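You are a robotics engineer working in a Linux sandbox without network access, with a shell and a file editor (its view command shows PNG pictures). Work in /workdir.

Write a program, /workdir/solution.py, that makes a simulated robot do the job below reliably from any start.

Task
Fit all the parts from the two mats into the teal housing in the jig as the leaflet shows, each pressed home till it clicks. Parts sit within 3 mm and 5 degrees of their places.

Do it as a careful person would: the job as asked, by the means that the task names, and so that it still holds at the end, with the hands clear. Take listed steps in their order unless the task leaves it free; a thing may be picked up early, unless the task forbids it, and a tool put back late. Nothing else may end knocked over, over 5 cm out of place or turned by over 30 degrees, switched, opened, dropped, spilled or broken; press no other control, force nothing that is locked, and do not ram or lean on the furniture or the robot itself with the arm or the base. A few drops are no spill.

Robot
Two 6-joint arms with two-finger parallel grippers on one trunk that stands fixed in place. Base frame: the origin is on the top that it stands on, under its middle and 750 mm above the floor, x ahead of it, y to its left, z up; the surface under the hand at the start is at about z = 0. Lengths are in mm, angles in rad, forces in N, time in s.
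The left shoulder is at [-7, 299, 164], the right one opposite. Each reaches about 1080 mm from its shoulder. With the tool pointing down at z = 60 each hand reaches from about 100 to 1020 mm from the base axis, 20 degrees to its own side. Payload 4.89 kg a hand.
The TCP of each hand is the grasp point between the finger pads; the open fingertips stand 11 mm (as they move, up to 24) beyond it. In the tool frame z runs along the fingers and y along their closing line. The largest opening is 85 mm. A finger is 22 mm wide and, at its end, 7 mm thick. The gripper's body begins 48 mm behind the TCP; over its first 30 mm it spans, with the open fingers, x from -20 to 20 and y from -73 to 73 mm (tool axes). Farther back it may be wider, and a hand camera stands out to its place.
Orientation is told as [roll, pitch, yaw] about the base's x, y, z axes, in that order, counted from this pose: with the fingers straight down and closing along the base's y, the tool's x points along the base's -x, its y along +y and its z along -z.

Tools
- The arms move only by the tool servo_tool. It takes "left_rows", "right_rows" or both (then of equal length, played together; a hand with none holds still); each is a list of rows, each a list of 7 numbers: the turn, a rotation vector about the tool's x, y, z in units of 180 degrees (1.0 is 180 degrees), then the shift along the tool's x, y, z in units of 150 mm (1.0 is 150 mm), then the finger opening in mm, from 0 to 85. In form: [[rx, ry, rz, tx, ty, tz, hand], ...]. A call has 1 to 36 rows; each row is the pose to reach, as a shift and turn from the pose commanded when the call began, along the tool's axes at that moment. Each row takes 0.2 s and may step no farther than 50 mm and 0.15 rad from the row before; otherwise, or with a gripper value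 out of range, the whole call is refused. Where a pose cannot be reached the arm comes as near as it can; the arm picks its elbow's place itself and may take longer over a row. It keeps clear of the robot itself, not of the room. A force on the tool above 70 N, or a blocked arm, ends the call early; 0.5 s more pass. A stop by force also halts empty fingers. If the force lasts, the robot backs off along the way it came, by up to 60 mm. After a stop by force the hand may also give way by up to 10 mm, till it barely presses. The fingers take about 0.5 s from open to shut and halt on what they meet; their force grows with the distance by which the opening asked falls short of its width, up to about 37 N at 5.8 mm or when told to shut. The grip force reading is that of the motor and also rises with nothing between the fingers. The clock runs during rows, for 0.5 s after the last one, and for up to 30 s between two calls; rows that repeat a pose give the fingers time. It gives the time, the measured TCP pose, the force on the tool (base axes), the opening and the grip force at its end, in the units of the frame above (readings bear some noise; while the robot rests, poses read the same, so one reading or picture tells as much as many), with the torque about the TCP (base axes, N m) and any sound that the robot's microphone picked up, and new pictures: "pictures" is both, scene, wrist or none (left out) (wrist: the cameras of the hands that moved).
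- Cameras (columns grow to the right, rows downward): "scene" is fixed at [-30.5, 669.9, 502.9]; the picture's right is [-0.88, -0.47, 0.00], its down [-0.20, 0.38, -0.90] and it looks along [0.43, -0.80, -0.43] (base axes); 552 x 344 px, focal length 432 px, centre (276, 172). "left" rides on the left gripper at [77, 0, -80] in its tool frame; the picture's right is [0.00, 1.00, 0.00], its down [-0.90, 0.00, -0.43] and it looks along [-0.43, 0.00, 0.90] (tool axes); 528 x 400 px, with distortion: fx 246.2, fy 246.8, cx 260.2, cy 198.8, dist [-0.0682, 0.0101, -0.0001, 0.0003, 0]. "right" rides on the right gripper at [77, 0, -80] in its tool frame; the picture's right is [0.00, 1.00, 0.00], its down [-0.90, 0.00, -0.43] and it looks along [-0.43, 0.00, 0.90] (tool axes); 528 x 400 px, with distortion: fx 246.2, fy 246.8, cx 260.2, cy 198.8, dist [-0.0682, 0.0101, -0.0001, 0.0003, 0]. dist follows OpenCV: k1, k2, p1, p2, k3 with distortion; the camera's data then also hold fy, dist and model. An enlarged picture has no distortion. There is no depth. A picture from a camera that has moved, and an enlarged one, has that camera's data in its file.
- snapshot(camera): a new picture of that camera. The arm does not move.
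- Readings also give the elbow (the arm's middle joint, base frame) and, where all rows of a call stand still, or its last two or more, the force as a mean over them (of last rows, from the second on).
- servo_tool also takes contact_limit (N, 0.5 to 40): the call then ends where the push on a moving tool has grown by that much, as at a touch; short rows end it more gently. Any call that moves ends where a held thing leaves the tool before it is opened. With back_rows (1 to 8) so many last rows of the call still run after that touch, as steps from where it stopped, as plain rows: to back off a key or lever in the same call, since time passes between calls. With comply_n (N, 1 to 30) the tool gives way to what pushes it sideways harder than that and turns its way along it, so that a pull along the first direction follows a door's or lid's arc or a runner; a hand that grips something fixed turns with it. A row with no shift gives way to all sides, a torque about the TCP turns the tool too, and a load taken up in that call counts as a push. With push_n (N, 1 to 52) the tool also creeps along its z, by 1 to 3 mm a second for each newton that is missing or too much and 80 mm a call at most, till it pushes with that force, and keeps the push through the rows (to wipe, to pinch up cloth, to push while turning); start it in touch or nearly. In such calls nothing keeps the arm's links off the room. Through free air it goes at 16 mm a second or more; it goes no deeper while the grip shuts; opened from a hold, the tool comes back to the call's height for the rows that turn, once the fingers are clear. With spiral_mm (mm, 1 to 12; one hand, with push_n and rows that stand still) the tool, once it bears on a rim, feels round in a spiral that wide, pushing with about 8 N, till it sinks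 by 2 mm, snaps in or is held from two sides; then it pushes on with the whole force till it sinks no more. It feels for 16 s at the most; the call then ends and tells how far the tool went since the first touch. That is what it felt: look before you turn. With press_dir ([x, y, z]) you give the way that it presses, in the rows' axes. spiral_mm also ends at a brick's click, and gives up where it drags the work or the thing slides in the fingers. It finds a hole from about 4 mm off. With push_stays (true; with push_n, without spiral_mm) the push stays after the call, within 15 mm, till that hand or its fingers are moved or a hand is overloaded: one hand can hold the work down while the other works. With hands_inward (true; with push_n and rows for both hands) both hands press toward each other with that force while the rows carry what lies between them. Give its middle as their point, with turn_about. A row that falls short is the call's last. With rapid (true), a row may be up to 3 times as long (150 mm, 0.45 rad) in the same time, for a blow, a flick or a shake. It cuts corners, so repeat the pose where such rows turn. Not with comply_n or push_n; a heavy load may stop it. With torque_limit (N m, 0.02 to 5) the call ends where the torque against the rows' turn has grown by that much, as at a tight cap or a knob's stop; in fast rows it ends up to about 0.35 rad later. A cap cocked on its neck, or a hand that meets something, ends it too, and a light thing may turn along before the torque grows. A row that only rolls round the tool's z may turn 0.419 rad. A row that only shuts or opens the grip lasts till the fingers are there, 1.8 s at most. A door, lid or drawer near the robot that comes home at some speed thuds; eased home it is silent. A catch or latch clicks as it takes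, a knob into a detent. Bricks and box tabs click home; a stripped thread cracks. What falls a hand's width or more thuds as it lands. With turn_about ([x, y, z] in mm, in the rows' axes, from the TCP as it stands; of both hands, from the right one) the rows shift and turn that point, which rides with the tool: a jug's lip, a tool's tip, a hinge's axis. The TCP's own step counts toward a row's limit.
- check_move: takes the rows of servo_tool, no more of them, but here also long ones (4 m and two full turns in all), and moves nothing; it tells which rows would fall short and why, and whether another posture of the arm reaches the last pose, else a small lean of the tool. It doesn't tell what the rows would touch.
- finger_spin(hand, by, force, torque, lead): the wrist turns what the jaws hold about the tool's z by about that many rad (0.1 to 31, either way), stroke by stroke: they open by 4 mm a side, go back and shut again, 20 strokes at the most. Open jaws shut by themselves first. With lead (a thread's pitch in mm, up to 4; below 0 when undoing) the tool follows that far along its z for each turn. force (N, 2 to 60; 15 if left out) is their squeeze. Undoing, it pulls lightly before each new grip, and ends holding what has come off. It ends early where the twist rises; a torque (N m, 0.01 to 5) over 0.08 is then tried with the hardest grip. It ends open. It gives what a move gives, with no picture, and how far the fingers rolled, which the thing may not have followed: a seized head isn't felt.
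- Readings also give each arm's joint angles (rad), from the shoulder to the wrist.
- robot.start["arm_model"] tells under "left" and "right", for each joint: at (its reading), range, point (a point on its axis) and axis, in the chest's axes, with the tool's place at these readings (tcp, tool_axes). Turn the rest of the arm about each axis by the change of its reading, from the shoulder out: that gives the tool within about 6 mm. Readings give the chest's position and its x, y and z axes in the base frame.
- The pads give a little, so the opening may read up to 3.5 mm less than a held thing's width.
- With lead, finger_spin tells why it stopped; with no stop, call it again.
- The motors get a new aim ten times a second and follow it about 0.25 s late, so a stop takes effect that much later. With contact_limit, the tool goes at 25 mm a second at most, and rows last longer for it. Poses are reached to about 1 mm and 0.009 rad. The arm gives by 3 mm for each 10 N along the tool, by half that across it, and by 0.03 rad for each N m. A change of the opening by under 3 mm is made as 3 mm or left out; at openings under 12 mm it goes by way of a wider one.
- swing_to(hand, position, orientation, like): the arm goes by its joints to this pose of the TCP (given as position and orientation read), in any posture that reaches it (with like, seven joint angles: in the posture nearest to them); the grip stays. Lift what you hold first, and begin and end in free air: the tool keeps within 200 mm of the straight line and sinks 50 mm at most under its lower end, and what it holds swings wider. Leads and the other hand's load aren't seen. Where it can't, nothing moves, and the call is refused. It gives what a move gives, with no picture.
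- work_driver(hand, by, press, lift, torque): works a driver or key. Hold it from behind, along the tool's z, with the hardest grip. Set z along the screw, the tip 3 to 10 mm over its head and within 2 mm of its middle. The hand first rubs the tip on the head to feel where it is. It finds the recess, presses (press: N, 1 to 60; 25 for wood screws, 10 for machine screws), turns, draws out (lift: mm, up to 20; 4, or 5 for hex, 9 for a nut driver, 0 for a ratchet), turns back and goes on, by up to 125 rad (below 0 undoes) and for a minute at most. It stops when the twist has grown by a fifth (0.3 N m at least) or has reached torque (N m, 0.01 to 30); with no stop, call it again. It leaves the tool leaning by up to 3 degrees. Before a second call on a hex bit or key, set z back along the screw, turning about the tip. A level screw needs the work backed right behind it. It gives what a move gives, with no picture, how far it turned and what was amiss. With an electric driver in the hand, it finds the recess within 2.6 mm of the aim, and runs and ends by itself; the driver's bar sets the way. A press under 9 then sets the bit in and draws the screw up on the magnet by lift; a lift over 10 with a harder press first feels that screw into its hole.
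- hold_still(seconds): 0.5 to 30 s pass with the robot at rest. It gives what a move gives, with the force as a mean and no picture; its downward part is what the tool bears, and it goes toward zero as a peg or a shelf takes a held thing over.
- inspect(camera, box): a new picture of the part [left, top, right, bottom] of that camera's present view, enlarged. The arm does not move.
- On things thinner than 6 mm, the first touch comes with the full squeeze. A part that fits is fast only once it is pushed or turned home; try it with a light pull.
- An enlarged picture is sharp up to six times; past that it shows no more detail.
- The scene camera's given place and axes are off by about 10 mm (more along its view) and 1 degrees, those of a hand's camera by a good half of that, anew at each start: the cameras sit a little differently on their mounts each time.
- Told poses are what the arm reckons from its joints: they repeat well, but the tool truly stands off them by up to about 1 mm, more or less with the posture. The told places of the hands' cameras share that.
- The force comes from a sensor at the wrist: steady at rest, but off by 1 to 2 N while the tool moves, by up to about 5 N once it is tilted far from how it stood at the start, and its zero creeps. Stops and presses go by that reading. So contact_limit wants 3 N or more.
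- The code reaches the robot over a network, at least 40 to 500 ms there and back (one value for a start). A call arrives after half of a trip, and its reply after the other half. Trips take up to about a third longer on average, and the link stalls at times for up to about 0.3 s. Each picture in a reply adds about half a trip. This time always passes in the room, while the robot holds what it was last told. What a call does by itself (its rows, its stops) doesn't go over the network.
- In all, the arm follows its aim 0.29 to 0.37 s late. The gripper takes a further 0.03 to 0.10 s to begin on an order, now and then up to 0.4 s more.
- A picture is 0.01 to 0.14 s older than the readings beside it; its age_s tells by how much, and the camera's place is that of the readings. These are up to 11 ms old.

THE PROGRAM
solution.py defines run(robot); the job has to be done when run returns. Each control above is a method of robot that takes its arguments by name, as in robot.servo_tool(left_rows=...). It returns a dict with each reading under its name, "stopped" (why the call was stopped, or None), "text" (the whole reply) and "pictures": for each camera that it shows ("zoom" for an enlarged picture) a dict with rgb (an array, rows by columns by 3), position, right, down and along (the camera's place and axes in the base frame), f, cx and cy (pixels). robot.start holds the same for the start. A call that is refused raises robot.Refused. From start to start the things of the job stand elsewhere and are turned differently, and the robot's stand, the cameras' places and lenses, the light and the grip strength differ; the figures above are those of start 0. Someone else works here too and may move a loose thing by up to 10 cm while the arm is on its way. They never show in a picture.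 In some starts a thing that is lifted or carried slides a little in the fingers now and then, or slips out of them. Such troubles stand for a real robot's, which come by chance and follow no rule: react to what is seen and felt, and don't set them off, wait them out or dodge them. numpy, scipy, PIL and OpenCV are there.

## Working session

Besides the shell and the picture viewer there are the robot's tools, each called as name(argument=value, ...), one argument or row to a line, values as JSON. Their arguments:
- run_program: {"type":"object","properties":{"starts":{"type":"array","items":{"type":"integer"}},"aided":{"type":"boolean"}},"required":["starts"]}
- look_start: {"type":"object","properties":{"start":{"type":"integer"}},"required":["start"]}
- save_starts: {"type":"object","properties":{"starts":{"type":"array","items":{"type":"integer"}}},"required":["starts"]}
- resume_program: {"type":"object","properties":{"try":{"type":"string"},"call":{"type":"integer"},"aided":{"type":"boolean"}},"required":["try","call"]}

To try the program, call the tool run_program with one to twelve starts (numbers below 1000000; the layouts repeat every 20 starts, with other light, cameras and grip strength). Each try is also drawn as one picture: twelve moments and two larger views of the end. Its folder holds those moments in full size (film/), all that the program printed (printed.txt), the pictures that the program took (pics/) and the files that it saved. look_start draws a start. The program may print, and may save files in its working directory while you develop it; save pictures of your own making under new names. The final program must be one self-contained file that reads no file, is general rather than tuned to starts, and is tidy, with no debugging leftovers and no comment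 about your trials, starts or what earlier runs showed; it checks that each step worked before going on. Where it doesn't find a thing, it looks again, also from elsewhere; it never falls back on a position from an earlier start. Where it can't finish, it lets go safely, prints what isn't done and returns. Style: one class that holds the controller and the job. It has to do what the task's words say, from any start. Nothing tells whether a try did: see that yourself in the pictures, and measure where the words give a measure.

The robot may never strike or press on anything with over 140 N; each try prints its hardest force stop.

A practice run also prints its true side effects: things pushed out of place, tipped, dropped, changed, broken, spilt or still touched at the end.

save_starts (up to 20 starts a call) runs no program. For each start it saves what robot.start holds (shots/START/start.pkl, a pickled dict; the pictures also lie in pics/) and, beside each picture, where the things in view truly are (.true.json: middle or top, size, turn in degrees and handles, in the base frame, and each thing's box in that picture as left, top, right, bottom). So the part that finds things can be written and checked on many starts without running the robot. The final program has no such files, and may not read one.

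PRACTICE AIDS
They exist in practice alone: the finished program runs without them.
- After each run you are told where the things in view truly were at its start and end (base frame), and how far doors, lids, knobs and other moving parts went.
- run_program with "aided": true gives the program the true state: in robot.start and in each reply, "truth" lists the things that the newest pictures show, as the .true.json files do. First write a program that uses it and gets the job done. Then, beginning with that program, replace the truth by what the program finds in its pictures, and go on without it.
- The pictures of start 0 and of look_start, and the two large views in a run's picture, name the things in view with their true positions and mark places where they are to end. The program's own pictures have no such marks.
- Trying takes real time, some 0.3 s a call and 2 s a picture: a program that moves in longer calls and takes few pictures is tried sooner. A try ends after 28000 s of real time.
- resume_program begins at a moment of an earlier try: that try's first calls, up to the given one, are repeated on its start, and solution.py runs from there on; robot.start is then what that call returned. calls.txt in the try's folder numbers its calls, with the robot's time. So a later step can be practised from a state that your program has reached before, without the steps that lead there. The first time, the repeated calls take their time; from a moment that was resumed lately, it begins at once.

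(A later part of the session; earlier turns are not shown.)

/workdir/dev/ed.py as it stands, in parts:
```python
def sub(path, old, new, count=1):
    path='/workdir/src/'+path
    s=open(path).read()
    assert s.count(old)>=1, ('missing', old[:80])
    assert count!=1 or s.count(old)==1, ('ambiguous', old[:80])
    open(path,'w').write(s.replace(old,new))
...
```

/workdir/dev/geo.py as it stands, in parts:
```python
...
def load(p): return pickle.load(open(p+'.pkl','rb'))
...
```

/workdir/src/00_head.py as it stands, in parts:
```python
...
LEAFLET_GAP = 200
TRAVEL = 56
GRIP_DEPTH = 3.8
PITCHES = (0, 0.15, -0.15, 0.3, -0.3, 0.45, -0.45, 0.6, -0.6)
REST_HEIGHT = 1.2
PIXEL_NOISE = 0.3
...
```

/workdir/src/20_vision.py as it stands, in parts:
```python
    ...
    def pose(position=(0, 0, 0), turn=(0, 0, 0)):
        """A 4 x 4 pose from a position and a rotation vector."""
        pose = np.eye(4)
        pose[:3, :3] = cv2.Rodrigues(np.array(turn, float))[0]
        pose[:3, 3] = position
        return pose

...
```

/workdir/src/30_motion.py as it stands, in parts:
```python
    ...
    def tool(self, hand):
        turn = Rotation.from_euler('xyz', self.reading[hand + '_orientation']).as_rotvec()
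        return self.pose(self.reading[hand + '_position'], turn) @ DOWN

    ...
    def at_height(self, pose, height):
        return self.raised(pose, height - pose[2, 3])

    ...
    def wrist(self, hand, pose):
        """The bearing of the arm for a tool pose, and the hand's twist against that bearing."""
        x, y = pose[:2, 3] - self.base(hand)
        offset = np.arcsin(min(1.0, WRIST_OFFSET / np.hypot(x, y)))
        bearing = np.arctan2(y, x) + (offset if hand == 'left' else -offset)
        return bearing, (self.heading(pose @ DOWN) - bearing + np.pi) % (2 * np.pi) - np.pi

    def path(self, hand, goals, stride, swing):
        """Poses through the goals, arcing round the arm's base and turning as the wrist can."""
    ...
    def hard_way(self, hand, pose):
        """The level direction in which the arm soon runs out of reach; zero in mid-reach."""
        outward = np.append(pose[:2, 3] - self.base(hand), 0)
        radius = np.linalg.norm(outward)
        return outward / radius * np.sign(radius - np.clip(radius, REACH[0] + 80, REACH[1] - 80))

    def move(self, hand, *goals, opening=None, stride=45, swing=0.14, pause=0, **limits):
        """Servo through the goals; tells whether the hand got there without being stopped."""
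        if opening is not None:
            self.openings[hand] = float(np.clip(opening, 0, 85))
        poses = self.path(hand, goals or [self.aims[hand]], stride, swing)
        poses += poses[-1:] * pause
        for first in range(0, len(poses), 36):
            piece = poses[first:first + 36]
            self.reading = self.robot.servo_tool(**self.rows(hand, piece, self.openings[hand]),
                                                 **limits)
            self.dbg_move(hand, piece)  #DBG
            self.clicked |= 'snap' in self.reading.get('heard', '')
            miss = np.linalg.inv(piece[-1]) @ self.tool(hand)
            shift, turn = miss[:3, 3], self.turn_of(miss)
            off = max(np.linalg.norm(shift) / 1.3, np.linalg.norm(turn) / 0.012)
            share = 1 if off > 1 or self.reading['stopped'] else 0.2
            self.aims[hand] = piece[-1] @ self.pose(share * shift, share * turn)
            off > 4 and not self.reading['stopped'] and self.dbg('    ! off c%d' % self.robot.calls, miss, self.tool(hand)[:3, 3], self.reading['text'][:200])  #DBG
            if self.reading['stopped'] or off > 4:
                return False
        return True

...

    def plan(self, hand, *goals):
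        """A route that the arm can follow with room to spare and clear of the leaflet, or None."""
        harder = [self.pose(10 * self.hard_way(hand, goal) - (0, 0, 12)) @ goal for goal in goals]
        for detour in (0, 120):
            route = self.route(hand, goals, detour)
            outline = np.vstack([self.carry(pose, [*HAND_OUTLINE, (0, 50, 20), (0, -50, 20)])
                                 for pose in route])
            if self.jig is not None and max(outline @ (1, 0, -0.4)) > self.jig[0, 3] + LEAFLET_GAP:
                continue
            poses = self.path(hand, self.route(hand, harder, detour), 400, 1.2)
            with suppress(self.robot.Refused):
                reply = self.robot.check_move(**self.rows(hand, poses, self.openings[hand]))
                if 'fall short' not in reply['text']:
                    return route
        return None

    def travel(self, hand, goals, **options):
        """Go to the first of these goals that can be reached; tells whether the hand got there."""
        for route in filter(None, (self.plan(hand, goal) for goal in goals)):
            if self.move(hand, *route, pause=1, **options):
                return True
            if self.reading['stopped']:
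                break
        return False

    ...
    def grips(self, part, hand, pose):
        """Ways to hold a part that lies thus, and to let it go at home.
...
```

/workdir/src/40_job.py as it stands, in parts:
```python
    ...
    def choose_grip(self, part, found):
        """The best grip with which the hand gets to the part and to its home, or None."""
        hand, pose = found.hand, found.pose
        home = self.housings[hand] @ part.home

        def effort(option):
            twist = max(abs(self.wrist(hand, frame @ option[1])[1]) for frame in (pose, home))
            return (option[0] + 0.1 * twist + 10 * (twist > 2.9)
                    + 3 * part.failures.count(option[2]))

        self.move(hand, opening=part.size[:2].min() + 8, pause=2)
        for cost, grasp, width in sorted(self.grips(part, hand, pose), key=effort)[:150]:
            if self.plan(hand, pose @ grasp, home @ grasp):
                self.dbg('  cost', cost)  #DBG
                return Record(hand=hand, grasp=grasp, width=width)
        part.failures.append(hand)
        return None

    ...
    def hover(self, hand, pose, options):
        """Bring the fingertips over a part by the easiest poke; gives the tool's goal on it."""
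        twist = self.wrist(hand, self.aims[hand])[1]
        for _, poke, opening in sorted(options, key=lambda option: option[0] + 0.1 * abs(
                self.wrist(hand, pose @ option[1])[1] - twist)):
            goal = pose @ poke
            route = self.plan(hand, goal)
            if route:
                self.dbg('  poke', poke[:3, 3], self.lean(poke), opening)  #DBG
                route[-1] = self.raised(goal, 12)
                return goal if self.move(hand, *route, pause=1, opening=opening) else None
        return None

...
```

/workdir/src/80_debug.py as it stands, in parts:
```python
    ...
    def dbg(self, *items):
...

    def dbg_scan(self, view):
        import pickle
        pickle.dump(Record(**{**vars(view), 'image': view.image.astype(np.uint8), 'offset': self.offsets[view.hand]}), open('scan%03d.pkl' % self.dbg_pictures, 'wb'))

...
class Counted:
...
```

```bash
cd /workdir && awk '/^== charging board/,/^== mainboard/' runs/034_start35/log.txt | cut -c1-200; awk '/^== battery/,/^== charging coil/' runs/034_start31/log.txt | cut -c1-200;  awk '/^== earpiece/,/^== selfie/' runs/034_start20/log.txt | cut -c1-200; awk '/^== side key/,/^== shield/' runs/034_start20/log.txt | cut -c1-250
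```

```text
== charging board 152.30 c132
  look #26 c135 0.90 [154.05 331.53  15.05] deg[ 1.4 -1.7  8.9]
  peaks charging board 0.71(154,331,0) 0.44(161,332,51) 0.34(146,341,51) 0.34(163,324,51) 0.34(153,340,51)
  peaks charging board 0.54(154,331,0) 0.30(340,363,0) 0.28(341,357,0) 0.27(245,515,0) 0.27(163,332,0)
  look #35 c298 0.82 [154.09 331.69  15.01] deg[-0.1  0.4  8.7]
  peaks charging board 0.71(154,331,0) 0.44(160,332,51) 0.34(163,323,51) 0.34(146,340,51) 0.32(143,324,25)
  peaks charging board 0.55(154,331,0) 0.31(341,363,0) 0.29(342,356,0) 0.27(245,515,0) 0.27(176,252,0)
  look #44 c461 0.80 [154.24 331.63  14.83] deg[-0.1 -0.   8.7]
  cost 25.03
  again #45 c573 0.80 [154.1  330.87  15.12] deg[-0.1  0.1  8.7]
  support 11.34 0.45 0.15 0.00
  grasp [-0.   -8.32 18.98] deg[ 26.9 -26.9  87. ] 28.00
   settle 0 [-0.18 -0.18  0.04]
  bite 6.60 False -0.40
  grip 28.10 15.20 [-0.2, -0.2, -0.2]
  inhand #46 c582 0.70 [-0.86 -1.33  0.28] deg[-0.   0.9  0.1]
  lower 12.63 None
   settle 4 [0.13 0.26 0.16]
  release [ 0.12  0.29 12.78] deg[ 0.1 -0.1 -0.1] [-0.3, -0.3, -0.8]
  peaks charging board 0.75(243,516,0) 0.46(251,516,51) 0.46(243,511,51) 0.42(239,549,51) 0.40(244,505,51)
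  look #51 c618 0.95 [244.02 515.71  16.16] deg[-0.4 -0.1 -0.5]
  look #52 c621 0.93 [243.85 515.71  16.22] deg[ 0.  -0.2 -0.5]
  lies [-0.39 -0.02  1.42] deg[-0.1 -0.2 -0.7] miss 0.67
  poke [-3.53  0.   25.8 ] 0.30 0
   settle 0 [-0.06  0.25  0.1 ]
  press 1.9:-1 1.5:2 1.2:6 1.0:9 0.3:10snap c639
  look #53 c643 0.97 [244.12 515.98  14.88] deg[-1.3  0.  -0.5]
  lies [-0.12  0.24  0.08] deg[-1.3  0.1 -0.7] miss 0.57
RESULT charging board True
== mainboard 404.30 c643
== battery 837.80 c624
  look #93 c631 0.91 [317.83 216.01  16.52] deg[ 0.  -1.7 -0.9]
  cost 6.20
  again #94 c636 0.95 [317.8  216.07  16.41] deg[-0.2 -0.4 -0.9]
  support 10.72 0.47 0.52 0.00
  grasp [-0.   -4.   11.12] deg[ -0.  -0. -90.] 73.00
   settle 0 [ 0.02 -0.09 -0.23]
  bite 4.03 False 0.10
  grip 72.80 13.90 [-0.6, 0.8, -0.1]
  peaks battery 0.79(316,216,0) 0.62(322,216,25) 0.50(317,223,25) 0.49(328,216,51) 0.49(316,207,51)
  look #99 c651 0.91 [316.76 215.84  16.14] deg[ 0.2 -1.7 -1.1]
  cost 6.20
  again #100 c656 0.98 [316.74 216.11  16.46] deg[-0.  -0.4 -1.1]
  support 10.40 0.79 0.54 0.00
  grasp [-0.   -4.   11.12] deg[ -0.  -0. -90.] 73.00
   settle 0 [ 0.1  -0.21  0.17]
  bite 3.69 False 0.00
  grip 72.80 13.40 [-1.3, 0.2, 0.4]
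  inhand #101 c664 0.91 [-0.53  0.49 -0.25] deg[-0.2 -0.2  0. ]
  lower 3.14 None
   settle 0 [-0.08 -0.03  0.05]
  release [-0.1  -0.03  3.19] deg[-0.1 -0.3  0. ] [-0.6, -0.4, -1.2]
  look #102 c670 0.99 [300.23  37.3   18.04] deg[ 0.3 -1.1  0.1]
  lies [-0.05 -0.16  0.77] deg[ 0.3 -1.   0.1] miss 0.25
  poke [ 0.   0.  23.6] 0.00 0
   settle 0 [-0.18 -0.11  0.03]
  press 2.1:0 1.2:1 1.1:5 1.0:8 0.9:14 0.7:15 0.0:20snap c680
    ! off c681 [ 0.03 -0.5   6.36] deg[ 0.1  0.1 -0.1] [300.2  37.2  58.9] clock: 918.4
left_position: [300.2, 37.2, 58.9]
left_orientation: [0.002, -0.002, -1.569]
left_contact_force: [-1.2, -0.2, -0.9]
left_moment: [0.01, -0.16, -0.01]
left_opening: 0.0
left_gripper_force:
  look #103 c684 1.00 [300.76  36.93  16.99] deg[ 0.2 -0.9  0. ]
  lies [ 0.49 -0.52 -0.28] deg[ 0.2 -0.8  0. ] miss 0.75
RESULT battery True
== charging coil 919.80 c684
== earpiece 441.50 c255
  look #47 c258 1.00 [362.58 192.62  16.81] deg[ 0.3 -0.6 -0.5]
  cost 7.68
  again #48 c263 0.98 [362.92 191.78  14.91] deg[-0.5  2.  -0.3]
  support 11.16 0.12 0.47 0.00
  grasp [ 0.    0.   20.22] deg[ -0.  -0. -90.] 10.00
   settle 0 [ 0.11 -0.22 -0.14]
  bite 3.94 False 0.80
  grip 10.10 15.90 [-0.2, 0.2, 0.5]
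    ! c270 stopped in row 8 (left hand): the held thing left the tool; the commanded p {}
  peaks earpiece 0.78(377,113,0) 0.54(307,80,51) 0.45(377,107,25) 0.44(443,-12,51) 0.43(306,75,51)
  look #53 c280 1.00 [377.79 114.81   8.75] deg[ 1.5 -0.9  0.4]
  cost 7.68
  again #54 c285 0.78 [377.86 116.3   10.62] deg[0.5 2.9 0.4]
  support 3.15 0.12 0.49 0.00
  grasp [ 0.    0.   20.22] deg[ -0.  -0. -90.] 10.00
   settle 0 [ 0.3  -0.02 -0.24]
  bite 4.05 False 0.70
  grip 10.10 16.10 [-0.8, 0.2, 0.4]
  inhand #55 c293 0.72 [-0.28  0.67 -0.02] deg[0.9 1.2 0.5]
  lower 7.64 None
   settle 1 [-0.03 -0.1   0.31]
  release [-0.03 -0.09  7.95] deg[-0.3  0.2 -0.2] [-0.3, 0.7, 0.4]
  look #56 c300 1.00 [380.39 -70.03  18.95] deg[ 2.2 -0.4 -0.4]
  lies [ 0.36 -0.43  2.31] deg[ 2.3 -0.5 -0.5] miss 0.66
  poke [-2.   -3.53 25.8 ] 0.30 0
   settle 0 [-0.05 -0.41 -0.14]
  press 2.5:0 1.1:2 0.9:5 0.7:7 0.6:10 -0.2:12snap c309
  look #57 c313 1.00 [380.34 -70.06  18.01] deg[ 2.1 -1.6 -0.3]
  lies [ 0.31 -0.47  1.37] deg[ 2.2 -1.7 -0.5] miss 0.64
RESULT earpiece True
== selfie camera 535.50 c313
== side key 843.40 c519
  look #84 c522 1.00 [ 303.12 -264.49   14.16] deg[-0.6 -2.4  2.4]
  cost 6.39
  again #85 c527 0.95 [ 303.34 -264.31   14.88] deg[-0.4  0.9  2.8]
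  support 12.04 -0.65 0.51 0.00
  grasp [ 0.    4.   19.16] deg[ 0.  0. 90.] 34.00
   settle 0 [-0.1   0.06  0.01]
  bite 3.80 False -0.10
  grip 33.90 12.30 [0.2, 0.0, -0.2]
  inhand #86 c535 0.71 [0.27 0.09 0.05] deg[ 0.9  1.  -0.9]
  lower 5.24 None
   settle 1 [-0.2   0.16  0.06]
  release [-0.21  0.14  5.27] deg[ 0.3  0.3 -0.3] [-0.2, 0.0, -0.7]
  look #87 c542 0.97 [316.46 -97.96  16.74] deg[0.1 2.7 0.3]
  lies [-1.98 -0.32  1.87] deg[0.1 2.6 0.3] miss 2.04
  poke [ 0.   0.  23.6] 0.00 0
  slid [ 0.98  0.18 -0.  ] deg[-0.  -0.  -0.3] [-1.2 -0.8  2.6] 
  look #88 c551 1.00 [316.78 -97.7   15.68] deg[-0.2 -0.2 -0.3]
  lies [-1.65 -0.05  0.81] deg[-0.2 -0.3 -0.3] miss 1.69
  poke [ 0.   0.  23.6] 0.00 0
   settle 1 [ 0.32 -0.08  0.34]
  press 2.8:-0 2.0:3 1.6:8 1.5:10 1.5:13 1.4:19 1.3:22 1.3:25 1.4:31 c564
    ! off c565 [ 1.62 -0.64 10.81] deg[ 0.  -0.3 -0. ] [318.  -97.8  54.1] clock: 911.3
left_position: [-34.4, 589.5, 680.0]
left_orientation: [0.004, -0.002, 2.847]
left_contact_force: [-0.2, -0.6, 1.0]
left_moment: [0.09, -0.03, -0.01]
left_opening: 0.0
left_gripper_force:
  look #89 c568 1.00 [317.82 -97.56  16.07] deg[-0.1 -2.  -0.1]
  lies [-0.62  0.09  1.21] deg[-0.1 -2.1 -0.1] miss 0.65
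  poke [ 0.   0.  23.6] 0.00 0
  slid [ 0.02 -0.81 -0.2 ] deg[ 0.2  0.2 -0.1] [-0.9  0.   3. ] 
  poke [ 0.   0.  23.6] 0.00 0
   settle 2 [-0.03  0.14  0.04]
  press 2.1:-0 1.7:2 1.5:5 1.1:11 0.4:8snap c585
  look #90 c589 0.98 [318.39 -97.95  14.43] deg[ 1.5 -2.  -0.9]
  lies [-0.04 -0.31 -0.43] deg[ 1.5 -2.1 -0.9] miss 0.59
RESULT side key True
== shield can 951.90 c589
```

```bash
cd /workdir && sed -n '133,470p' runs/034_start35/calls.txt | cut -c1-110 | awk '{k=$0; sub(/^ *[0-9]+[:.]? +/,"",k); sub(/^[0-9. ]+s?/,"",k); split(k,a," "); key=a[1] a[2] a[3]; if (key!=p) print; p=key}' | head -70; python3 - <<'E'
import pickle,glob
for n in (26,35,44,45):
    d=pickle.load(open('/workdir/runs/034_start35/v%03d.pkl'%n,'rb')); print(n,d['hand'],d['tool'][:3,3].round(), d['tool'][:3,2].round(2))
E
```

```text
133 182.9 s check_move
134 185.3 s servo_tool
135 185.4 s inspect
136 187.4 s servo_tool
137 187.5 s check_move
258 200.2 s servo_tool
259 200.3 s inspect
263 206.0 s servo_tool
267 222.8 s check_move
283 225.3 s servo_tool
286 236.1 s check_move
291 242.7 s servo_tool
292 242.8 s inspect
296 245.3 s check_move
297 247.6 s servo_tool
298 247.7 s inspect
299 249.7 s servo_tool
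300 249.8 s check_move
421 263.4 s servo_tool
422 263.5 s inspect
426 269.0 s servo_tool
430 285.8 s check_move
446 288.1 s servo_tool
449 298.9 s check_move
454 305.5 s servo_tool
455 305.6 s inspect
459 308.2 s check_move
460 310.5 s servo_tool
461 310.6 s inspect
462 312.6 s servo_tool
463 312.7 s check_move
26 right [222. 331.  56.] [-0.  0. -1.]
35 right [201. 285.  57.] [-0.  0. -1.]
44 right [202. 284.  57.] [-0.    0.01 -1.  ]
45 right [157. 323.  56.] [-0.08  0.56 -0.83]
```

```bash
cd /workdir && cat dev/drops.py; python3 - <<'E'
exec(open('dev/ed.py').read())
sub('30_motion.py', '''    def plan(self, hand, *goals):''', '''    def plan(self, hand, *goals, spare=10):''')
sub('30_motion.py', '''        harder = [self.pose(10 * self.hard_way(hand, goal) - (0, 0, 12)) @ goal for goal in goals]''',
'''        harder = [self.pose(spare * (self.hard_way(hand, goal) - (0, 0, 1.2))) @ goal
                  for goal in goals]''')
sub('30_motion.py', '''        for route in filter(None, (self.plan(hand, goal) for goal in goals)):
''', '''        routes = (self.plan(hand, goal, spare=spare) for spare in SPARES for goal in goals)
        for route in filter(None, routes):
''')
sub('30_motion.py', "spare=10):", "spare):")
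sub('00_head.py', "TRAVEL = 56\n", "TRAVEL = 56\n# How far short of the end of its reach the arm should stay: by choice, and at the least.\nSPARES = (10, 2)\n")
sub('40_job.py', '''        for cost, grasp, width in sorted(self.grips(part, hand, pose), key=effort)[:150]:
            if self.plan(hand, pose @ grasp, home @ grasp):''', '''        options = sorted(self.grips(part, hand, pose), key=effort)[:120]
        for spare, (cost, grasp, width) in product(SPARES, options):
            if self.plan(hand, pose @ grasp, home @ grasp, spare=spare):''')
sub('40_job.py', '''        for _, poke, opening in sorted(options, key=lambda option: option[0] + 0.1 * abs(
                self.wrist(hand, pose @ option[1])[1] - twist)):
            goal = pose @ poke
            route = self.plan(hand, goal)''', '''        options = sorted(options, key=lambda option: option[0] + 0.1 * abs(
            self.wrist(hand, pose @ option[1])[1] - twist))
        for spare, (_, poke, opening) in product(SPARES, options):
            goal = pose @ poke
            route = self.plan(hand, goal, spare=spare)''')
sub('80_debug.py', "    def dbg_scan(", "    def dbg_scan(")
sub('30_motion.py', "off > 4 and not self.reading['stopped'] and self.dbg('    ! off c%d' % self.robot.calls, miss, self.tool(hand)[:3, 3], self.reading['text'][:200])  #DBG",
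 "off > 10 and not self.reading['stopped'] and self.dbg('    ! off c%d' % self.robot.calls, miss, self.tool(hand)[:3, 3])  #DBG")
E
cat > dev/e3.py <<'E'

class Dropper(Assembler):
    def set_down(self, part):
        if self.jig[1, 3] < 300 and not getattr(part, 'dropped', False):
            part.dropped = True
            rng = self.__dict__.setdefault('rng', np.random.default_rng(int(abs(self.jig[0, 3]) * 1000)))
            hand, held = self.held.hand, self.held
            goal = self.at_height(self.housings[hand] @ part.home @ held.grasp, TRAVEL)
            self.move(hand, self.at_height(self.aims[hand], TRAVEL))
            poses = self.path(hand, [goal], 25, 0.14)[:36]
            k = int(rng.uniform(0.1, 1.0) * len(poses))
            rows = self.rows(hand, poses[:k + 2], held.width - 4.5)
            for row in rows[hand + '_rows'][k:]:
                row[6] = min(85, held.width + 6)
            self.reading = self.robot.servo_tool(**rows)
            self.aims[hand], self.openings[hand] = self.tool(hand), min(85, held.width + 6)
            self.dbg('  DROP', self.tool(hand)[:3, 3], self.reading.get('heard'), 'c%d' % self.robot.calls)
            self.held = None
            part.last_seen = self.tool(hand)[:3, 3]
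            self.scans = 0
            return False
        return super().set_down(part)

    def scan(self, point, height=420):
        if height > 400 and self.fitted is not None and len(self.mats) == 2:
            self.scans = getattr(self, 'scans', 0) + 1
            if self.scans > 2:
                return []
        return super().scan(point, height)


def run(robot):
    Dropper(Counted(robot)).run()
E
grep -n "self.plan(" src/*.py; dev/build.sh dev/e3.py
```

```text
import sys,glob,re
for run in sorted(glob.glob('/workdir/runs/%s*'%sys.argv[1])):
    txt=open(run+'/log.txt').read()
    if 'DROP' not in txt: continue
    print('##',run[-14:])
    for blk in txt.split('== ')[1:]:
        name=re.match(r'[a-z\- ]+',blk).group().strip()
        ok='True' in (re.findall(r'RESULT.*',blk) or ['?'])[0]
        if ok and len(sys.argv)<3: continue
        out=[]
        for l in blk.split('DROP')[-1].split('\n')[1:]:
            w=l.replace('[',' ').replace(']',' ').split()
            if not w: continue
            if w[0]=='peaks': out.append('|P'+w[1][:4] if len(w)>1 else '|P')
            elif w[0]=='look': out.append('L%s'%w[3][1:] if float(w[3])<1 else 'L1'); out[-1]+=w[1] if len(out)<3 else ''
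            elif w[0]=='again': out.append('A'+w[3][1:])
            elif w[0]=='support': out.append('z%.1f'%float(w[1]))
            elif w[0]=='short': out.append('s%.1f'%float(w[2]))
            elif w[0]=='grasp': out.append('w%s'%w[-1][:-3])
            elif w[0]=='grip': out.append('g%s/%s'%(w[1][:-1],w[2][:-3]))
            elif w[0]=='!' and 'left the' in l: out.append('LEFT')
            elif w[0] in('release','slid','press'): out.append(w[0][:3])
        print(' ',name,'OK' if ok else '',' '.join(out)[:230])
src/30_motion.py:106:        routes = (self.plan(hand, goal, spare=spare) for spare in SPARES for goal in goals)
src/40_job.py:225:            if self.plan(hand, pose @ grasp, home @ grasp, spare=spare):
src/40_job.py:362:            route = self.plan(hand, goal, spare=spare)
1313 solution.py
```

run_program(
  starts=[1,2,3,4,5,6,7,8,9,10,11,12],
)

```text
start 1: the program ran to its end; ended at 2798 s after 1421 calls; force stops 0; side effects: none; picture: runs/035_start1/film.png
truly, at the start (base frame, mm): main camera middle [416.0, 91.0, 15.0], turned -92.0 degrees; wide-angle camera middle [418.0, 145.0, 14.0], turned -92.0 degrees; earpiece speaker middle [419.0, 197.0, 14.0], turned -92.0 degrees; selfie camera middle [421.0, 245.0, 14.0], turned -92.0 degrees; headphone socket middle [343.0, 249.0, 14.0], turned -92.0 degrees; mainboard middle [416.0, -244.0, 13.0], turned -89.0 degrees; battery pack middle [328.0, 104.0, 14.0], turned -92.0 degrees; side key module middle [331.0, -279.0, 13.0], turned -89.0 degrees; aerial module middle [332.0, -327.0, 13.0], turned -89.0 degrees; buzzer motor middle [234.0, 153.0, 13.0], turned -92.0 degrees; loudspeaker middle [232.0, 97.0, 14.0], turned -92.0 degrees; charging board middle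 [226.0, -249.0, 14.0], turned -89.0 degrees; card reader middle [418.0, -312.0, 12.0], turned -89.0 degrees; shield can middle [419.0, -366.0, 12.0], turned -89.0 degrees; charging coil middle [341.0, 188.0, 12.0], turned -92.0 degrees; link board middle [320.0, -231.0, 12.0], turned -89.0 degrees
truly, at the end (base frame, mm): battery pack middle [301.0, -62.0, 14.0], turned -89.0 degrees; side key module middle [319.0, -98.0, 13.0], turned -90.0 degrees; buzzer motor middle [255.0, -45.0, 14.0], turned -90.0 degrees; loudspeaker middle [239.0, -48.0, 14.0], turned -90.0 degrees; charging board middle [245.0, -85.0, 14.0], turned -89.0 degrees; charging coil middle [303.0, -62.0, 18.0], turned -90.0 degrees; long cover plate middle [239.0, -70.0, 18.0], turned -90.0 degrees
Not fitted: wide-angle camera, aerial, shield can, link board

start 2: the program ran to its end; ended at 2147 s after 1478 calls; force stops 0; side effects: none; picture: runs/035_start2/film.png
truly, at the start (base frame, mm): main camera middle [414.0, 160.0, 15.0], turned -80.0 degrees; wide-angle camera middle [405.0, 213.0, 14.0], turned -80.0 degrees; earpiece speaker middle [396.0, 265.0, 14.0], turned -80.0 degrees; selfie camera middle [388.0, 312.0, 14.0], turned -80.0 degrees; mainboard middle [351.0, -163.0, 13.0], turned -82.0 degrees; battery pack middle [325.0, 155.0, 14.0], turned -80.0 degrees; side key module middle [270.0, -206.0, 13.0], turned -82.0 degrees; aerial module middle [276.0, -254.0, 13.0], turned -82.0 degrees; buzzer motor middle [223.0, 185.0, 13.0], turned -80.0 degrees; loudspeaker middle [232.0, 130.0, 14.0], turned -80.0 degrees; card reader middle [360.0, -231.0, 12.0], turned -82.0 degrees; shield can middle [367.0, -284.0, 12.0], turned -82.0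 degrees; charging coil middle [321.0, 240.0, 12.0], turned -80.0 degrees; link board middle [254.0, -160.0, 12.0], turned -82.0 degrees; long cover plate middle [210.0, 262.0, 12.0], turned -80.0 degrees; leaflet middle [614.0, -20.0, 133.0], turned -90.0 degrees
truly, at the end (base frame, mm): main camera middle [375.0, 4.0, 15.0], turned -89.0 degrees; wide-angle camera middle [354.0, 4.0, 15.0], turned -90.0 degrees; earpiece speaker middle [380.0, -19.0, 14.0], turned -90.0 degrees; selfie camera middle [410.0, 269.0, 6.0], turned -79.0 degrees; mainboard middle [354.0, -31.0, 13.0], turned -90.0 degrees; battery pack middle [301.0, -12.0, 14.0], turned -90.0 degrees; side key module middle [319.0, -48.0, 13.0], turned -91.0 degrees; aerial module middle [281.0, -48.0, 13.0], turned -90.0 degrees; buzzer motor middle [231.0, 158.0, 5.0], turned 104.0 degrees; loudspeaker middle [239.0, 2.0, 14.0], turned -91.0 degrees; charging board middle [245.0, -35.0, 14.0], turned -90.0 degrees; card reader middle [354.0, -19.0, 17.0], turned -91.0 degrees; charging coil middle [303.0, -12.0, 18.0], turned -90.0 degrees; link board middle [255.0, -174.0, 4.0], turned 95.0 degrees; short cover plate middle [378.0, -30.0, 18.0], turned -90.0 degrees; long cover plate middle [239.0, -20.0, 18.0], turned -90.0 degrees
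Not fitted: selfie camera, headphone socket, buzzer, shield can, link board

start 3: the program ran to its end; ended at 2489 s after 1642 calls; force stops 0; side effects: none; picture: runs/035_start3/film.png
truly, at the start (base frame, mm): main camera middle [390.0, 18.0, 15.0], turned -95.0 degrees; wide-angle camera middle [395.0, 71.0, 14.0], turned -95.0 degrees; earpiece speaker middle [400.0, 123.0, 14.0], turned -95.0 degrees; selfie camera middle [404.0, 171.0, 14.0], turned -95.0 degrees; headphone socket middle [327.0, 180.0, 14.0], turned -95.0 degrees; mainboard middle [386.0, -297.0, 13.0], turned -100.0 degrees; battery pack middle [303.0, 36.0, 14.0], turned -95.0 degrees; side key module middle [296.0, -313.0, 13.0], turned -100.0 degrees; aerial module middle [287.0, -361.0, 13.0], turned -100.0 degrees; buzzer motor middle [212.0, 90.0, 13.0], turned -95.0 degrees; loudspeaker middle [207.0, 35.0, 14.0], turned -95.0 degrees; charging board middle [199.0, -264.0, 14.0], turned -100.0 degrees; card reader middle [374.0, -364.0, 12.0], turned -100.0 degrees; shield can middle [365.0, -417.0, 12.0], turned -100.0 degrees; charging coil middle [321.0, 118.0, 12.0], turned -95.0 degrees; link board middle [295.0, -264.0, 12.0], turned -100.0 degrees
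truly, at the end (base frame, mm): main camera middle [391.0, -38.0, 4.0], turned 22.0 degrees; wide-angle camera middle [410.0, -28.0, 7.0], turned -133.0 degrees; earpiece speaker middle [399.0, 94.0, 6.0], turned 85.0 degrees; selfie camera middle [380.0, -137.0, 14.0], turned -90.0 degrees; headphone socket middle [360.0, 121.0, 6.0], turned -100.0 degrees; mainboard middle [354.0, -131.0, 13.0], turned -91.0 degrees; battery pack middle [301.0, -112.0, 14.0], turned -90.0 degrees; side key module middle [319.0, -148.0, 13.0], turned -91.0 degrees; aerial module middle [283.0, -241.0, 5.0], turned 75.0 degrees; loudspeaker middle [239.0, -97.0, 14.0], turned -91.0 degrees; charging board middle [245.0, -134.0, 14.0], turned -90.0 degrees; card reader middle [354.0, -119.0, 17.0], turned -90.0 degrees; shield can middle [354.0, -136.0, 17.0], turned -88.0 degrees; charging coil middle [303.0, -112.0, 18.0], turned -90.0 degrees; link board middle [303.0, -202.0, 1.0], turned -99.0 degrees; short cover plate middle [378.0, -130.0, 18.0], turned -90.0 degrees
Not fitted: wide-angle camera, main camera, earpiece, headphone socket, aerial, link board, long cover

start 4: the program ran to its end; ended at 2741 s after 1395 calls; force stops 0; side effects: none; picture: runs/035_start4/film.png
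truly, at the start (base frame, mm): main camera middle [395.0, 87.0, 15.0], turned -86.0 degrees; wide-angle camera middle [392.0, 141.0, 14.0], turned -86.0 degrees; earpiece speaker middle [389.0, 193.0, 14.0], turned -86.0 degrees; selfie camera middle [386.0, 241.0, 14.0], turned -86.0 degrees; headphone socket middle [308.0, 238.0, 14.0], turned -86.0 degrees; mainboard middle [402.0, -221.0, 13.0], turned -91.0 degrees; battery pack middle [307.0, 91.0, 14.0], turned -86.0 degrees; side key module middle [315.0, -251.0, 13.0], turned -91.0 degrees; aerial module middle [314.0, -299.0, 13.0], turned -91.0 degrees; buzzer motor middle [208.0, 131.0, 13.0], turned -86.0 degrees; loudspeaker middle [211.0, 76.0, 14.0], turned -86.0 degrees; charging board middle [212.0, -216.0, 14.0], turned -91.0 degrees; card reader middle [400.0, -289.0, 12.0], turned -91.0 degrees; shield can middle [399.0, -343.0, 12.0], turned -91.0 degrees; charging coil middle [311.0, 176.0, 12.0], turned -86.0 degrees; link board middle [307.0, -203.0, 12.0], turned -91.0 degrees
truly, at the end (base frame, mm): main camera middle [375.0, -46.0, 15.0], turned -90.0 degrees; wide-angle camera middle [354.0, -46.0, 15.0], turned -91.0 degrees; earpiece speaker middle [380.0, -69.0, 14.0], turned -90.0 degrees; selfie camera middle [380.0, -86.0, 14.0], turned -90.0 degrees; mainboard middle [354.0, -81.0, 13.0], turned -90.0 degrees; battery pack middle [301.0, -62.0, 14.0], turned -90.0 degrees; side key module middle [319.0, -97.0, 13.0], turned -90.0 degrees; aerial module middle [281.0, -97.0, 13.0], turned -91.0 degrees; buzzer motor middle [255.0, -45.0, 14.0], turned -89.0 degrees; loudspeaker middle [239.0, -47.0, 14.0], turned -90.0 degrees; charging board middle [245.0, -84.0, 14.0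], turned -90.0 degrees; card reader middle [398.0, -186.0, 4.0], turned 76.0 degrees; shield can middle [354.0, -85.0, 17.0], turned -90.0 degrees; charging coil middle [303.0, -62.0, 18.0], turned -90.0 degrees; link board middle [306.0, -190.0, 4.0], turned -92.0 degrees; short cover plate middle [378.0, -80.0, 18.0], turned -90.0 degrees
Not fitted: card reader, link board

start 5: the program ran to its end; ended at 2891 s after 1500 calls; force stops 0; side effects: none; picture: runs/035_start5/film.png
truly, at the start (base frame, mm): mainboard middle [420.0, -237.0, 13.0], turned -85.0 degrees; battery pack middle [270.0, 107.0, 14.0], turned -61.0 degrees; side key module middle [338.0, -277.0, 13.0], turned -85.0 degrees; aerial module middle [342.0, -325.0, 13.0], turned -85.0 degrees; loudspeaker middle [190.0, 52.0, 14.0], turned -61.0 degrees; charging board middle [231.0, -254.0, 14.0], turned -85.0 degrees; card reader middle [427.0, -305.0, 12.0], turned -85.0 degrees; shield can middle [431.0, -359.0, 12.0], turned -85.0 degrees; charging coil middle [237.0, 185.0, 12.0], turned -61.0 degrees; link board middle [323.0, -230.0, 12.0], turned -85.0 degrees; short cover plate middle [244.0, -335.0, 12.0], turned -85.0 degrees; long cover plate middle [125.0, 169.0, 12.0], turned -61.0 degrees; leaflet middle [614.0, -70.0, 133.0], turned -90.0 degrees; scuffed housing middle [473.0, -70.0, 5.0], turned 3.0 degrees; parts mat middle [335.0, -309.0, 6.0], turned -85.0 degrees; parts mat middle [328.0, -680.0, 6.0], turned -90.0 degrees
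truly, at the end (base frame, mm): mainboard middle [354.0, -81.0, 13.0], turned -90.0 degrees; battery pack middle [301.0, -62.0, 14.0], turned -90.0 degrees; side key module middle [319.0, -97.0, 13.0], turned -90.0 degrees; aerial module middle [281.0, -97.0, 13.0], turned -90.0 degrees; loudspeaker middle [239.0, -47.0, 14.0], turned -90.0 degrees; charging board middle [245.0, -84.0, 14.0], turned -90.0 degrees; charging coil middle [303.0, -62.0, 18.0], turned -91.0 degrees; link board middle [315.0, -147.0, 1.0], turned -89.0 degrees; short cover plate middle [378.0, -80.0, 18.0], turned -90.0 degrees; long cover plate middle [239.0, -70.0, 18.0], turned -90.0 degrees
Not fitted: headphone socket, buzzer, card reader, link board

start 6: the program ran to its end; ended at 2134 s after 1479 calls; force stops 0; side effects: none; picture: runs/035_start6/film.png
truly, at the start (base frame, mm): main camera middle [422.0, 193.0, 15.0], turned -95.0 degrees; wide-angle camera middle [427.0, 246.0, 14.0], turned -95.0 degrees; earpiece speaker middle [431.0, 298.0, 14.0], turned -95.0 degrees; selfie camera middle [434.0, 346.0, 14.0], turned -95.0 degrees; headphone socket middle [357.0, 354.0, 14.0], turned -95.0 degrees; mainboard middle [359.0, -129.0, 13.0], turned -106.0 degrees; battery pack middle [335.0, 209.0, 14.0], turned -95.0 degrees; side key module middle [267.0, -136.0, 13.0], turned -106.0 degrees; aerial module middle [254.0, -182.0, 13.0], turned -106.0 degrees; buzzer motor middle [243.0, 263.0, 13.0], turned -95.0 degrees; loudspeaker middle [239.0, 207.0, 14.0], turned -95.0 degrees; charging board middle [176.0, -76.0, 14.0], turned -106.0 degrees; charging coil middle [352.0, 292.0, 12.0], turned -95.0 degrees; link board middle [271.0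, -87.0, 12.0], turned -106.0 degrees; long cover plate middle [249.0, 341.0, 12.0], turned -95.0 degrees; leaflet middle [614.0, 30.0, 133.0], turned -90.0 degrees
truly, at the end (base frame, mm): main camera middle [418.0, 166.0, 7.0], turned 84.0 degrees; wide-angle camera middle [354.0, 54.0, 15.0], turned -90.0 degrees; earpiece speaker middle [380.0, 31.0, 14.0], turned -90.0 degrees; selfie camera middle [379.0, 13.0, 14.0], turned -90.0 degrees; headphone socket middle [377.0, 1.0, 14.0], turned -90.0 degrees; mainboard middle [354.0, 19.0, 13.0], turned -90.0 degrees; battery pack middle [300.0, 38.0, 14.0], turned -90.0 degrees; aerial module middle [280.0, 2.0, 13.0], turned -90.0 degrees; buzzer motor middle [255.0, 55.0, 14.0], turned -92.0 degrees; loudspeaker middle [239.0, 52.0, 14.0], turned -90.0 degrees; charging board middle [245.0, 15.0, 14.0], turned -90.0 degrees; charging coil middle [302.0, 38.0, 18.0], turned -90.0 degrees; link board middle [282.0, -75.0, 4.0], turned -99.0 degrees; long cover plate middle [239.0, 30.0, 18.0], turned -90.0 degrees
Not fitted: main camera, link board

start 7: the program ran to its end; ended at 2057 s after 1414 calls; force stops 0; side effects: none; picture: runs/035_start7/film.png
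truly, at the start (base frame, mm): main camera middle [397.0, 161.0, 15.0], turned -93.0 degrees; wide-angle camera middle [401.0, 215.0, 14.0], turned -93.0 degrees; earpiece speaker middle [404.0, 267.0, 14.0], turned -93.0 degrees; selfie camera middle [407.0, 315.0, 14.0], turned -93.0 degrees; headphone socket middle [329.0, 322.0, 14.0], turned -93.0 degrees; mainboard middle [347.0, -153.0, 13.0], turned -99.0 degrees; battery pack middle [310.0, 177.0, 14.0], turned -93.0 degrees; side key module middle [257.0, -172.0, 13.0], turned -99.0 degrees; aerial module middle [250.0, -219.0, 13.0], turned -99.0 degrees; buzzer motor middle [217.0, 228.0, 13.0], turned -93.0 degrees; loudspeaker middle [214.0, 173.0, 14.0], turned -93.0 degrees; charging board middle [159.0, -125.0, 14.0], turned -99.0 degrees; card reader middle [337.0, -220.0, 12.0], turned -99.0 degrees; shield can middle [329.0, -274.0, 12.0], turned -99.0 degrees; charging coil middle [325.0, 260.0, 12.0], turned -93.0 degrees; link board middle [254.0, -123.0, 12.0], turned -99.0 degrees
truly, at the end (base frame, mm): main camera middle [375.0, 54.0, 15.0], turned -90.0 degrees; wide-angle camera middle [362.0, 184.0, 6.0], turned -131.0 degrees; earpiece speaker middle [380.0, 31.0, 14.0], turned -92.0 degrees; selfie camera middle [380.0, 13.0, 14.0], turned -90.0 degrees; mainboard middle [354.0, 19.0, 13.0], turned -89.0 degrees; battery pack middle [301.0, 38.0, 14.0], turned -90.0 degrees; side key module middle [308.0, -50.0, 2.0], turned -136.0 degrees; aerial module middle [281.0, 2.0, 13.0], turned -90.0 degrees; buzzer motor middle [241.0, 121.0, 2.0], turned 97.0 degrees; loudspeaker middle [239.0, 52.0, 14.0], turned -90.0 degrees; charging board middle [245.0, 15.0, 14.0], turned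 -89.0 degrees; card reader middle [354.0, 31.0, 17.0], turned -92.0 degrees; shield can middle [354.0, 14.0, 17.0], turned -88.0 degrees; charging coil middle [303.0, 38.0, 18.0], turned -90.0 degrees; link board middle [290.0, -23.0, 11.0], turned 92.0 degrees; short cover plate middle [378.0, 20.0, 18.0], turned -91.0 degrees
Not fitted: wide-angle camera, headphone socket, buzzer, side key, link board

start 8: the program ran to its end; ended at 2234 s after 1533 calls; force stops 0; side effects: none; picture: runs/035_start8/film.png
truly, at the start (base frame, mm): main camera middle [375.0, 175.0, 15.0], turned -96.0 degrees; wide-angle camera middle [381.0, 229.0, 14.0], turned -96.0 degrees; earpiece speaker middle [387.0, 280.0, 14.0], turned -96.0 degrees; selfie camera middle [392.0, 328.0, 14.0], turned -96.0 degrees; headphone socket middle [315.0, 339.0, 14.0], turned -96.0 degrees; mainboard middle [453.0, -142.0, 13.0], turned -87.0 degrees; battery pack middle [289.0, 195.0, 14.0], turned -96.0 degrees; side key module middle [369.0, -179.0, 13.0], turned -87.0 degrees; aerial module middle [372.0, -227.0, 13.0], turned -87.0 degrees; buzzer motor middle [198.0, 251.0, 13.0], turned -96.0 degrees; loudspeaker middle [192.0, 196.0, 14.0], turned -96.0 degrees; charging board middle [263.0, -153.0, 14.0], turned -87.0 degrees; card reader middle [457.0, -210.0, 12.0], turned -87.0 degrees; shield can middle [460.0, -264.0, 12.0], turned -87.0 degrees; charging coil middle [308.0, 277.0, 12.0], turned -96.0 degrees; link board middle [356.0, -132.0, 12.0], turned -87.0 degrees
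truly, at the end (base frame, mm): main camera middle [375.0, 54.0, 15.0], turned -90.0 degrees; battery pack middle [301.0, 38.0, 14.0], turned -90.0 degrees; side key module middle [319.0, 3.0, 13.0], turned -90.0 degrees; aerial module middle [281.0, 3.0, 13.0], turned -90.0 degrees; buzzer motor middle [255.0, 55.0, 14.0], turned -90.0 degrees; loudspeaker middle [239.0, 53.0, 14.0], turned -92.0 degrees; charging board middle [245.0, 16.0, 14.0], turned -91.0 degrees; charging coil middle [303.0, 38.0, 18.0], turned -90.0 degrees; short cover plate middle [378.0, 20.0, 18.0], turned -90.0 degrees; long cover plate middle [239.0, 30.0, 18.0], turned -89.0 degrees
Not fitted: link board

start 9: the program ran to its end; ended at 2808 s after 1578 calls; force stops 0; side effects: none; picture: runs/035_start9/film.png
truly, at the start (base frame, mm): main camera middle [436.0, 135.0, 15.0], turned -75.0 degrees; wide-angle camera middle [422.0, 187.0, 14.0], turned -75.0 degrees; earpiece speaker middle [409.0, 237.0, 14.0], turned -75.0 degrees; selfie camera middle [396.0, 284.0, 14.0], turned -75.0 degrees; mainboard middle [407.0, -230.0, 13.0], turned -80.0 degrees; battery pack middle [349.0, 121.0, 14.0], turned -75.0 degrees; side key module middle [328.0, -277.0, 13.0], turned -80.0 degrees; aerial module middle [337.0, -324.0, 13.0], turned -80.0 degrees; loudspeaker middle [259.0, 87.0, 14.0], turned -75.0 degrees; charging board middle [220.0, -264.0, 14.0], turned -80.0 degrees; card reader middle [419.0, -297.0, 12.0], turned -80.0 degrees; shield can middle [429.0, -350.0, 12.0], turned -80.0 degrees; charging coil middle [336.0, 205.0, 12.0], turned -75.0 degrees; link board middle [309.0, -232.0, 12.0], turned -80.0 degrees; short cover plate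 middle [240.0, -344.0, 12.0], turned -80.0 degrees; leaflet middle [614.0, -70.0, 133.0], turned -90.0 degrees
truly, at the end (base frame, mm): main camera middle [452.0, 66.0, 4.0], turned 85.0 degrees; wide-angle camera middle [354.0, -46.0, 15.0], turned -91.0 degrees; earpiece speaker middle [380.0, -69.0, 14.0], turned -90.0 degrees; selfie camera middle [398.0, 4.0, 6.0], turned 167.0 degrees; mainboard middle [354.0, -81.0, 13.0], turned -90.0 degrees; battery pack middle [301.0, -62.0, 14.0], turned -90.0 degrees; side key module middle [334.0, -251.0, 5.0], turned 117.0 degrees; card reader middle [354.0, -69.0, 17.0], turned -87.0 degrees; shield can middle [372.0, -139.0, 1.0], turned 88.0 degrees; charging coil middle [303.0, -62.0, 18.0], turned -90.0 degrees; link board middle [307.0, -172.0, 1.0], turned -80.0 degrees; short cover plate middle [378.0, -80.0, 18.0], turned -91.0 degrees
Not fitted: main camera, selfie camera, side key, shield can, link board, long cover

start 10: the program ran to its end; ended at 2345 s after 1625 calls; force stops 0; side effects: none; picture: runs/035_start10/film.png
truly, at the start (base frame, mm): main camera middle [360.0, 50.0, 15.0], turned -78.0 degrees; mainboard middle [387.0, -283.0, 13.0], turned -74.0 degrees; battery pack middle [272.0, 41.0, 14.0], turned -78.0 degrees; side key module middle [313.0, -338.0, 13.0], turned -74.0 degrees; aerial module middle [327.0, -384.0, 13.0], turned -74.0 degrees; loudspeaker middle [180.0, 11.0, 14.0], turned -78.0 degrees; charging board middle [205.0, -336.0, 14.0], turned -74.0 degrees; card reader middle [406.0, -348.0, 12.0], turned -74.0 degrees; shield can middle [421.0, -400.0, 12.0], turned -74.0 degrees; charging coil middle [264.0, 125.0, 12.0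], turned -78.0 degrees; link board middle [290.0, -294.0, 12.0], turned -74.0 degrees; short cover plate middle [233.0, -413.0, 12.0], turned -74.0 degrees; long cover plate middle [152.0, 142.0, 12.0], turned -78.0 degrees; leaflet middle [614.0, -120.0, 133.0], turned -90.0 degrees; scuffed housing middle [473.0, -120.0, 5.0], turned 3.0 degrees; teal housing middle [308.0, -120.0, 15.0], turned -90.0 degrees
truly, at the end (base frame, mm): main camera middle [375.0, -96.0, 15.0], turned -90.0 degrees; mainboard middle [354.0, -131.0, 13.0], turned -90.0 degrees; battery pack middle [301.0, -112.0, 14.0], turned -90.0 degrees; side key module middle [309.0, -325.0, 5.0], turned 105.0 degrees; aerial module middle [281.0, -148.0, 13.0], turned -90.0 degrees; loudspeaker middle [239.0, -98.0, 14.0], turned -90.0 degrees; charging board middle [245.0, -135.0, 14.0], turned -90.0 degrees; card reader middle [354.0, -119.0, 17.0], turned -88.0 degrees; shield can middle [391.0, -204.0, 1.0], turned -87.0 degrees; charging coil middle [303.0, -112.0, 18.0], turned -90.0 degrees; link board middle [297.0, -256.0, 1.0], turned -75.0 degrees; short cover plate middle [378.0, -130.0, 18.0], turned -91.0 degrees; long cover plate middle [199.0, -66.0, 1.0], turned -94.0 degrees
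Not fitted: side key, shield can, link board, long cover

start 11: the program ran to its end; ended at 1779 s after 1304 calls; force stops 0; side effects: none; picture: runs/035_start11/film.png
truly, at the start (base frame, mm): mainboard middle [344.0, -153.0, 13.0], turned -99.0 degrees; battery pack middle [318.0, 216.0, 14.0], turned -91.0 degrees; charging board middle [157.0, -124.0, 14.0], turned -99.0 degrees; charging coil middle [329.0, 300.0, 12.0], turned -91.0 degrees; link board middle [252.0, -123.0, 12.0], turned -99.0 degrees; short cover plate middle [150.0, -206.0, 12.0], turned -99.0 degrees; long cover plate middle [224.0, 342.0, 12.0], turned -91.0 degrees; leaflet middle [614.0, 30.0, 133.0], turned -90.0 degrees; scuffed housing middle [473.0, 30.0, 5.0], turned 3.0 degrees; parts mat middle [315.0, 279.0, 6.0], turned -91.0 degrees; teal housing middle [308.0, 30.0, 15.0], turned -90.0 degrees
truly, at the end (base frame, mm): mainboard middle [354.0, 19.0, 13.0], turned -91.0 degrees; battery pack middle [301.0, 38.0, 14.0], turned -90.0 degrees; aerial module middle [281.0, 2.0, 13.0], turned -90.0 degrees; buzzer motor middle [255.0, 55.0, 14.0], turned -90.0 degrees; loudspeaker middle [239.0, 52.0, 14.0], turned -91.0 degrees; charging board middle [245.0, 15.0, 14.0], turned -90.0 degrees; charging coil middle [303.0, 38.0, 18.0], turned -90.0 degrees; short cover plate middle [378.0, 20.0, 18.0], turned -91.0 degrees; long cover plate middle [239.0, 30.0, 18.0], turned -90.0 degrees
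Not fitted: side key, shield can, link board

start 12: the program ran to its end; ended at 2523 s after 1645 calls; force stops 0; side effects: none; picture: runs/035_start12/film.png
truly, at the start (base frame, mm): main camera middle [460.0, 100.0, 15.0], turned -82.0 degrees; wide-angle camera middle [452.0, 153.0, 14.0], turned -82.0 degrees; earpiece speaker middle [444.0, 205.0, 14.0], turned -82.0 degrees; selfie camera middle [438.0, 252.0, 14.0], turned -82.0 degrees; headphone socket middle [360.0, 243.0, 14.0], turned -82.0 degrees; mainboard middle [429.0, -213.0, 13.0], turned -77.0 degrees; battery pack middle [371.0, 97.0, 14.0], turned -82.0 degrees; side key module middle [353.0, -263.0, 13.0], turned -77.0 degrees; aerial module middle [363.0, -310.0, 13.0], turned -77.0 degrees; buzzer motor middle [269.0, 129.0, 13.0], turned -82.0 degrees; loudspeaker middle [277.0, 73.0, 14.0], turned -82.0 degrees; charging board middle [244.0, -255.0, 14.0], turned -77.0 degrees; card reader middle [444.0, -279.0, 12.0], turned -77.0 degrees; shield can middle [456.0, -332.0, 12.0], turned -77.0 degrees; charging coil middle [369.0, 182.0, 12.0], turned -82.0 degrees; link board middle [332.0, -219.0, 12.0], turned -77.0 degrees
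truly, at the end (base frame, mm): main camera middle [375.0, -46.0, 15.0], turned -90.0 degrees; wide-angle camera middle [354.0, -46.0, 15.0], turned -90.0 degrees; earpiece speaker middle [380.0, -69.0, 14.0], turned -90.0 degrees; selfie camera middle [380.0, -86.0, 14.0], turned -89.0 degrees; mainboard middle [354.0, -81.0, 13.0], turned -90.0 degrees; battery pack middle [301.0, -62.0, 14.0], turned -90.0 degrees; side key module middle [351.0, -243.0, 5.0], turned 100.0 degrees; aerial module middle [281.0, -97.0, 13.0], turned -89.0 degrees; buzzer motor middle [239.0, 62.0, 4.0], turned -62.0 degrees; loudspeaker middle [239.0, -47.0, 14.0], turned -91.0 degrees; charging board middle [245.0, -84.0, 14.0], turned -90.0 degrees; card reader middle [354.0, -69.0, 17.0], turned -90.0 degrees; shield can middle [354.0, -85.0, 17.0], turned -90.0 degrees; charging coil middle [303.0, -62.0, 18.0], turned -90.0 degrees; link board middle [335.0, -233.0, 4.0], turned 103.0 degrees; short cover plate middle [277.0, -317.0, 8.0], turned -69.0 degrees
Not fitted: buzzer, side key, link board, short cover
```

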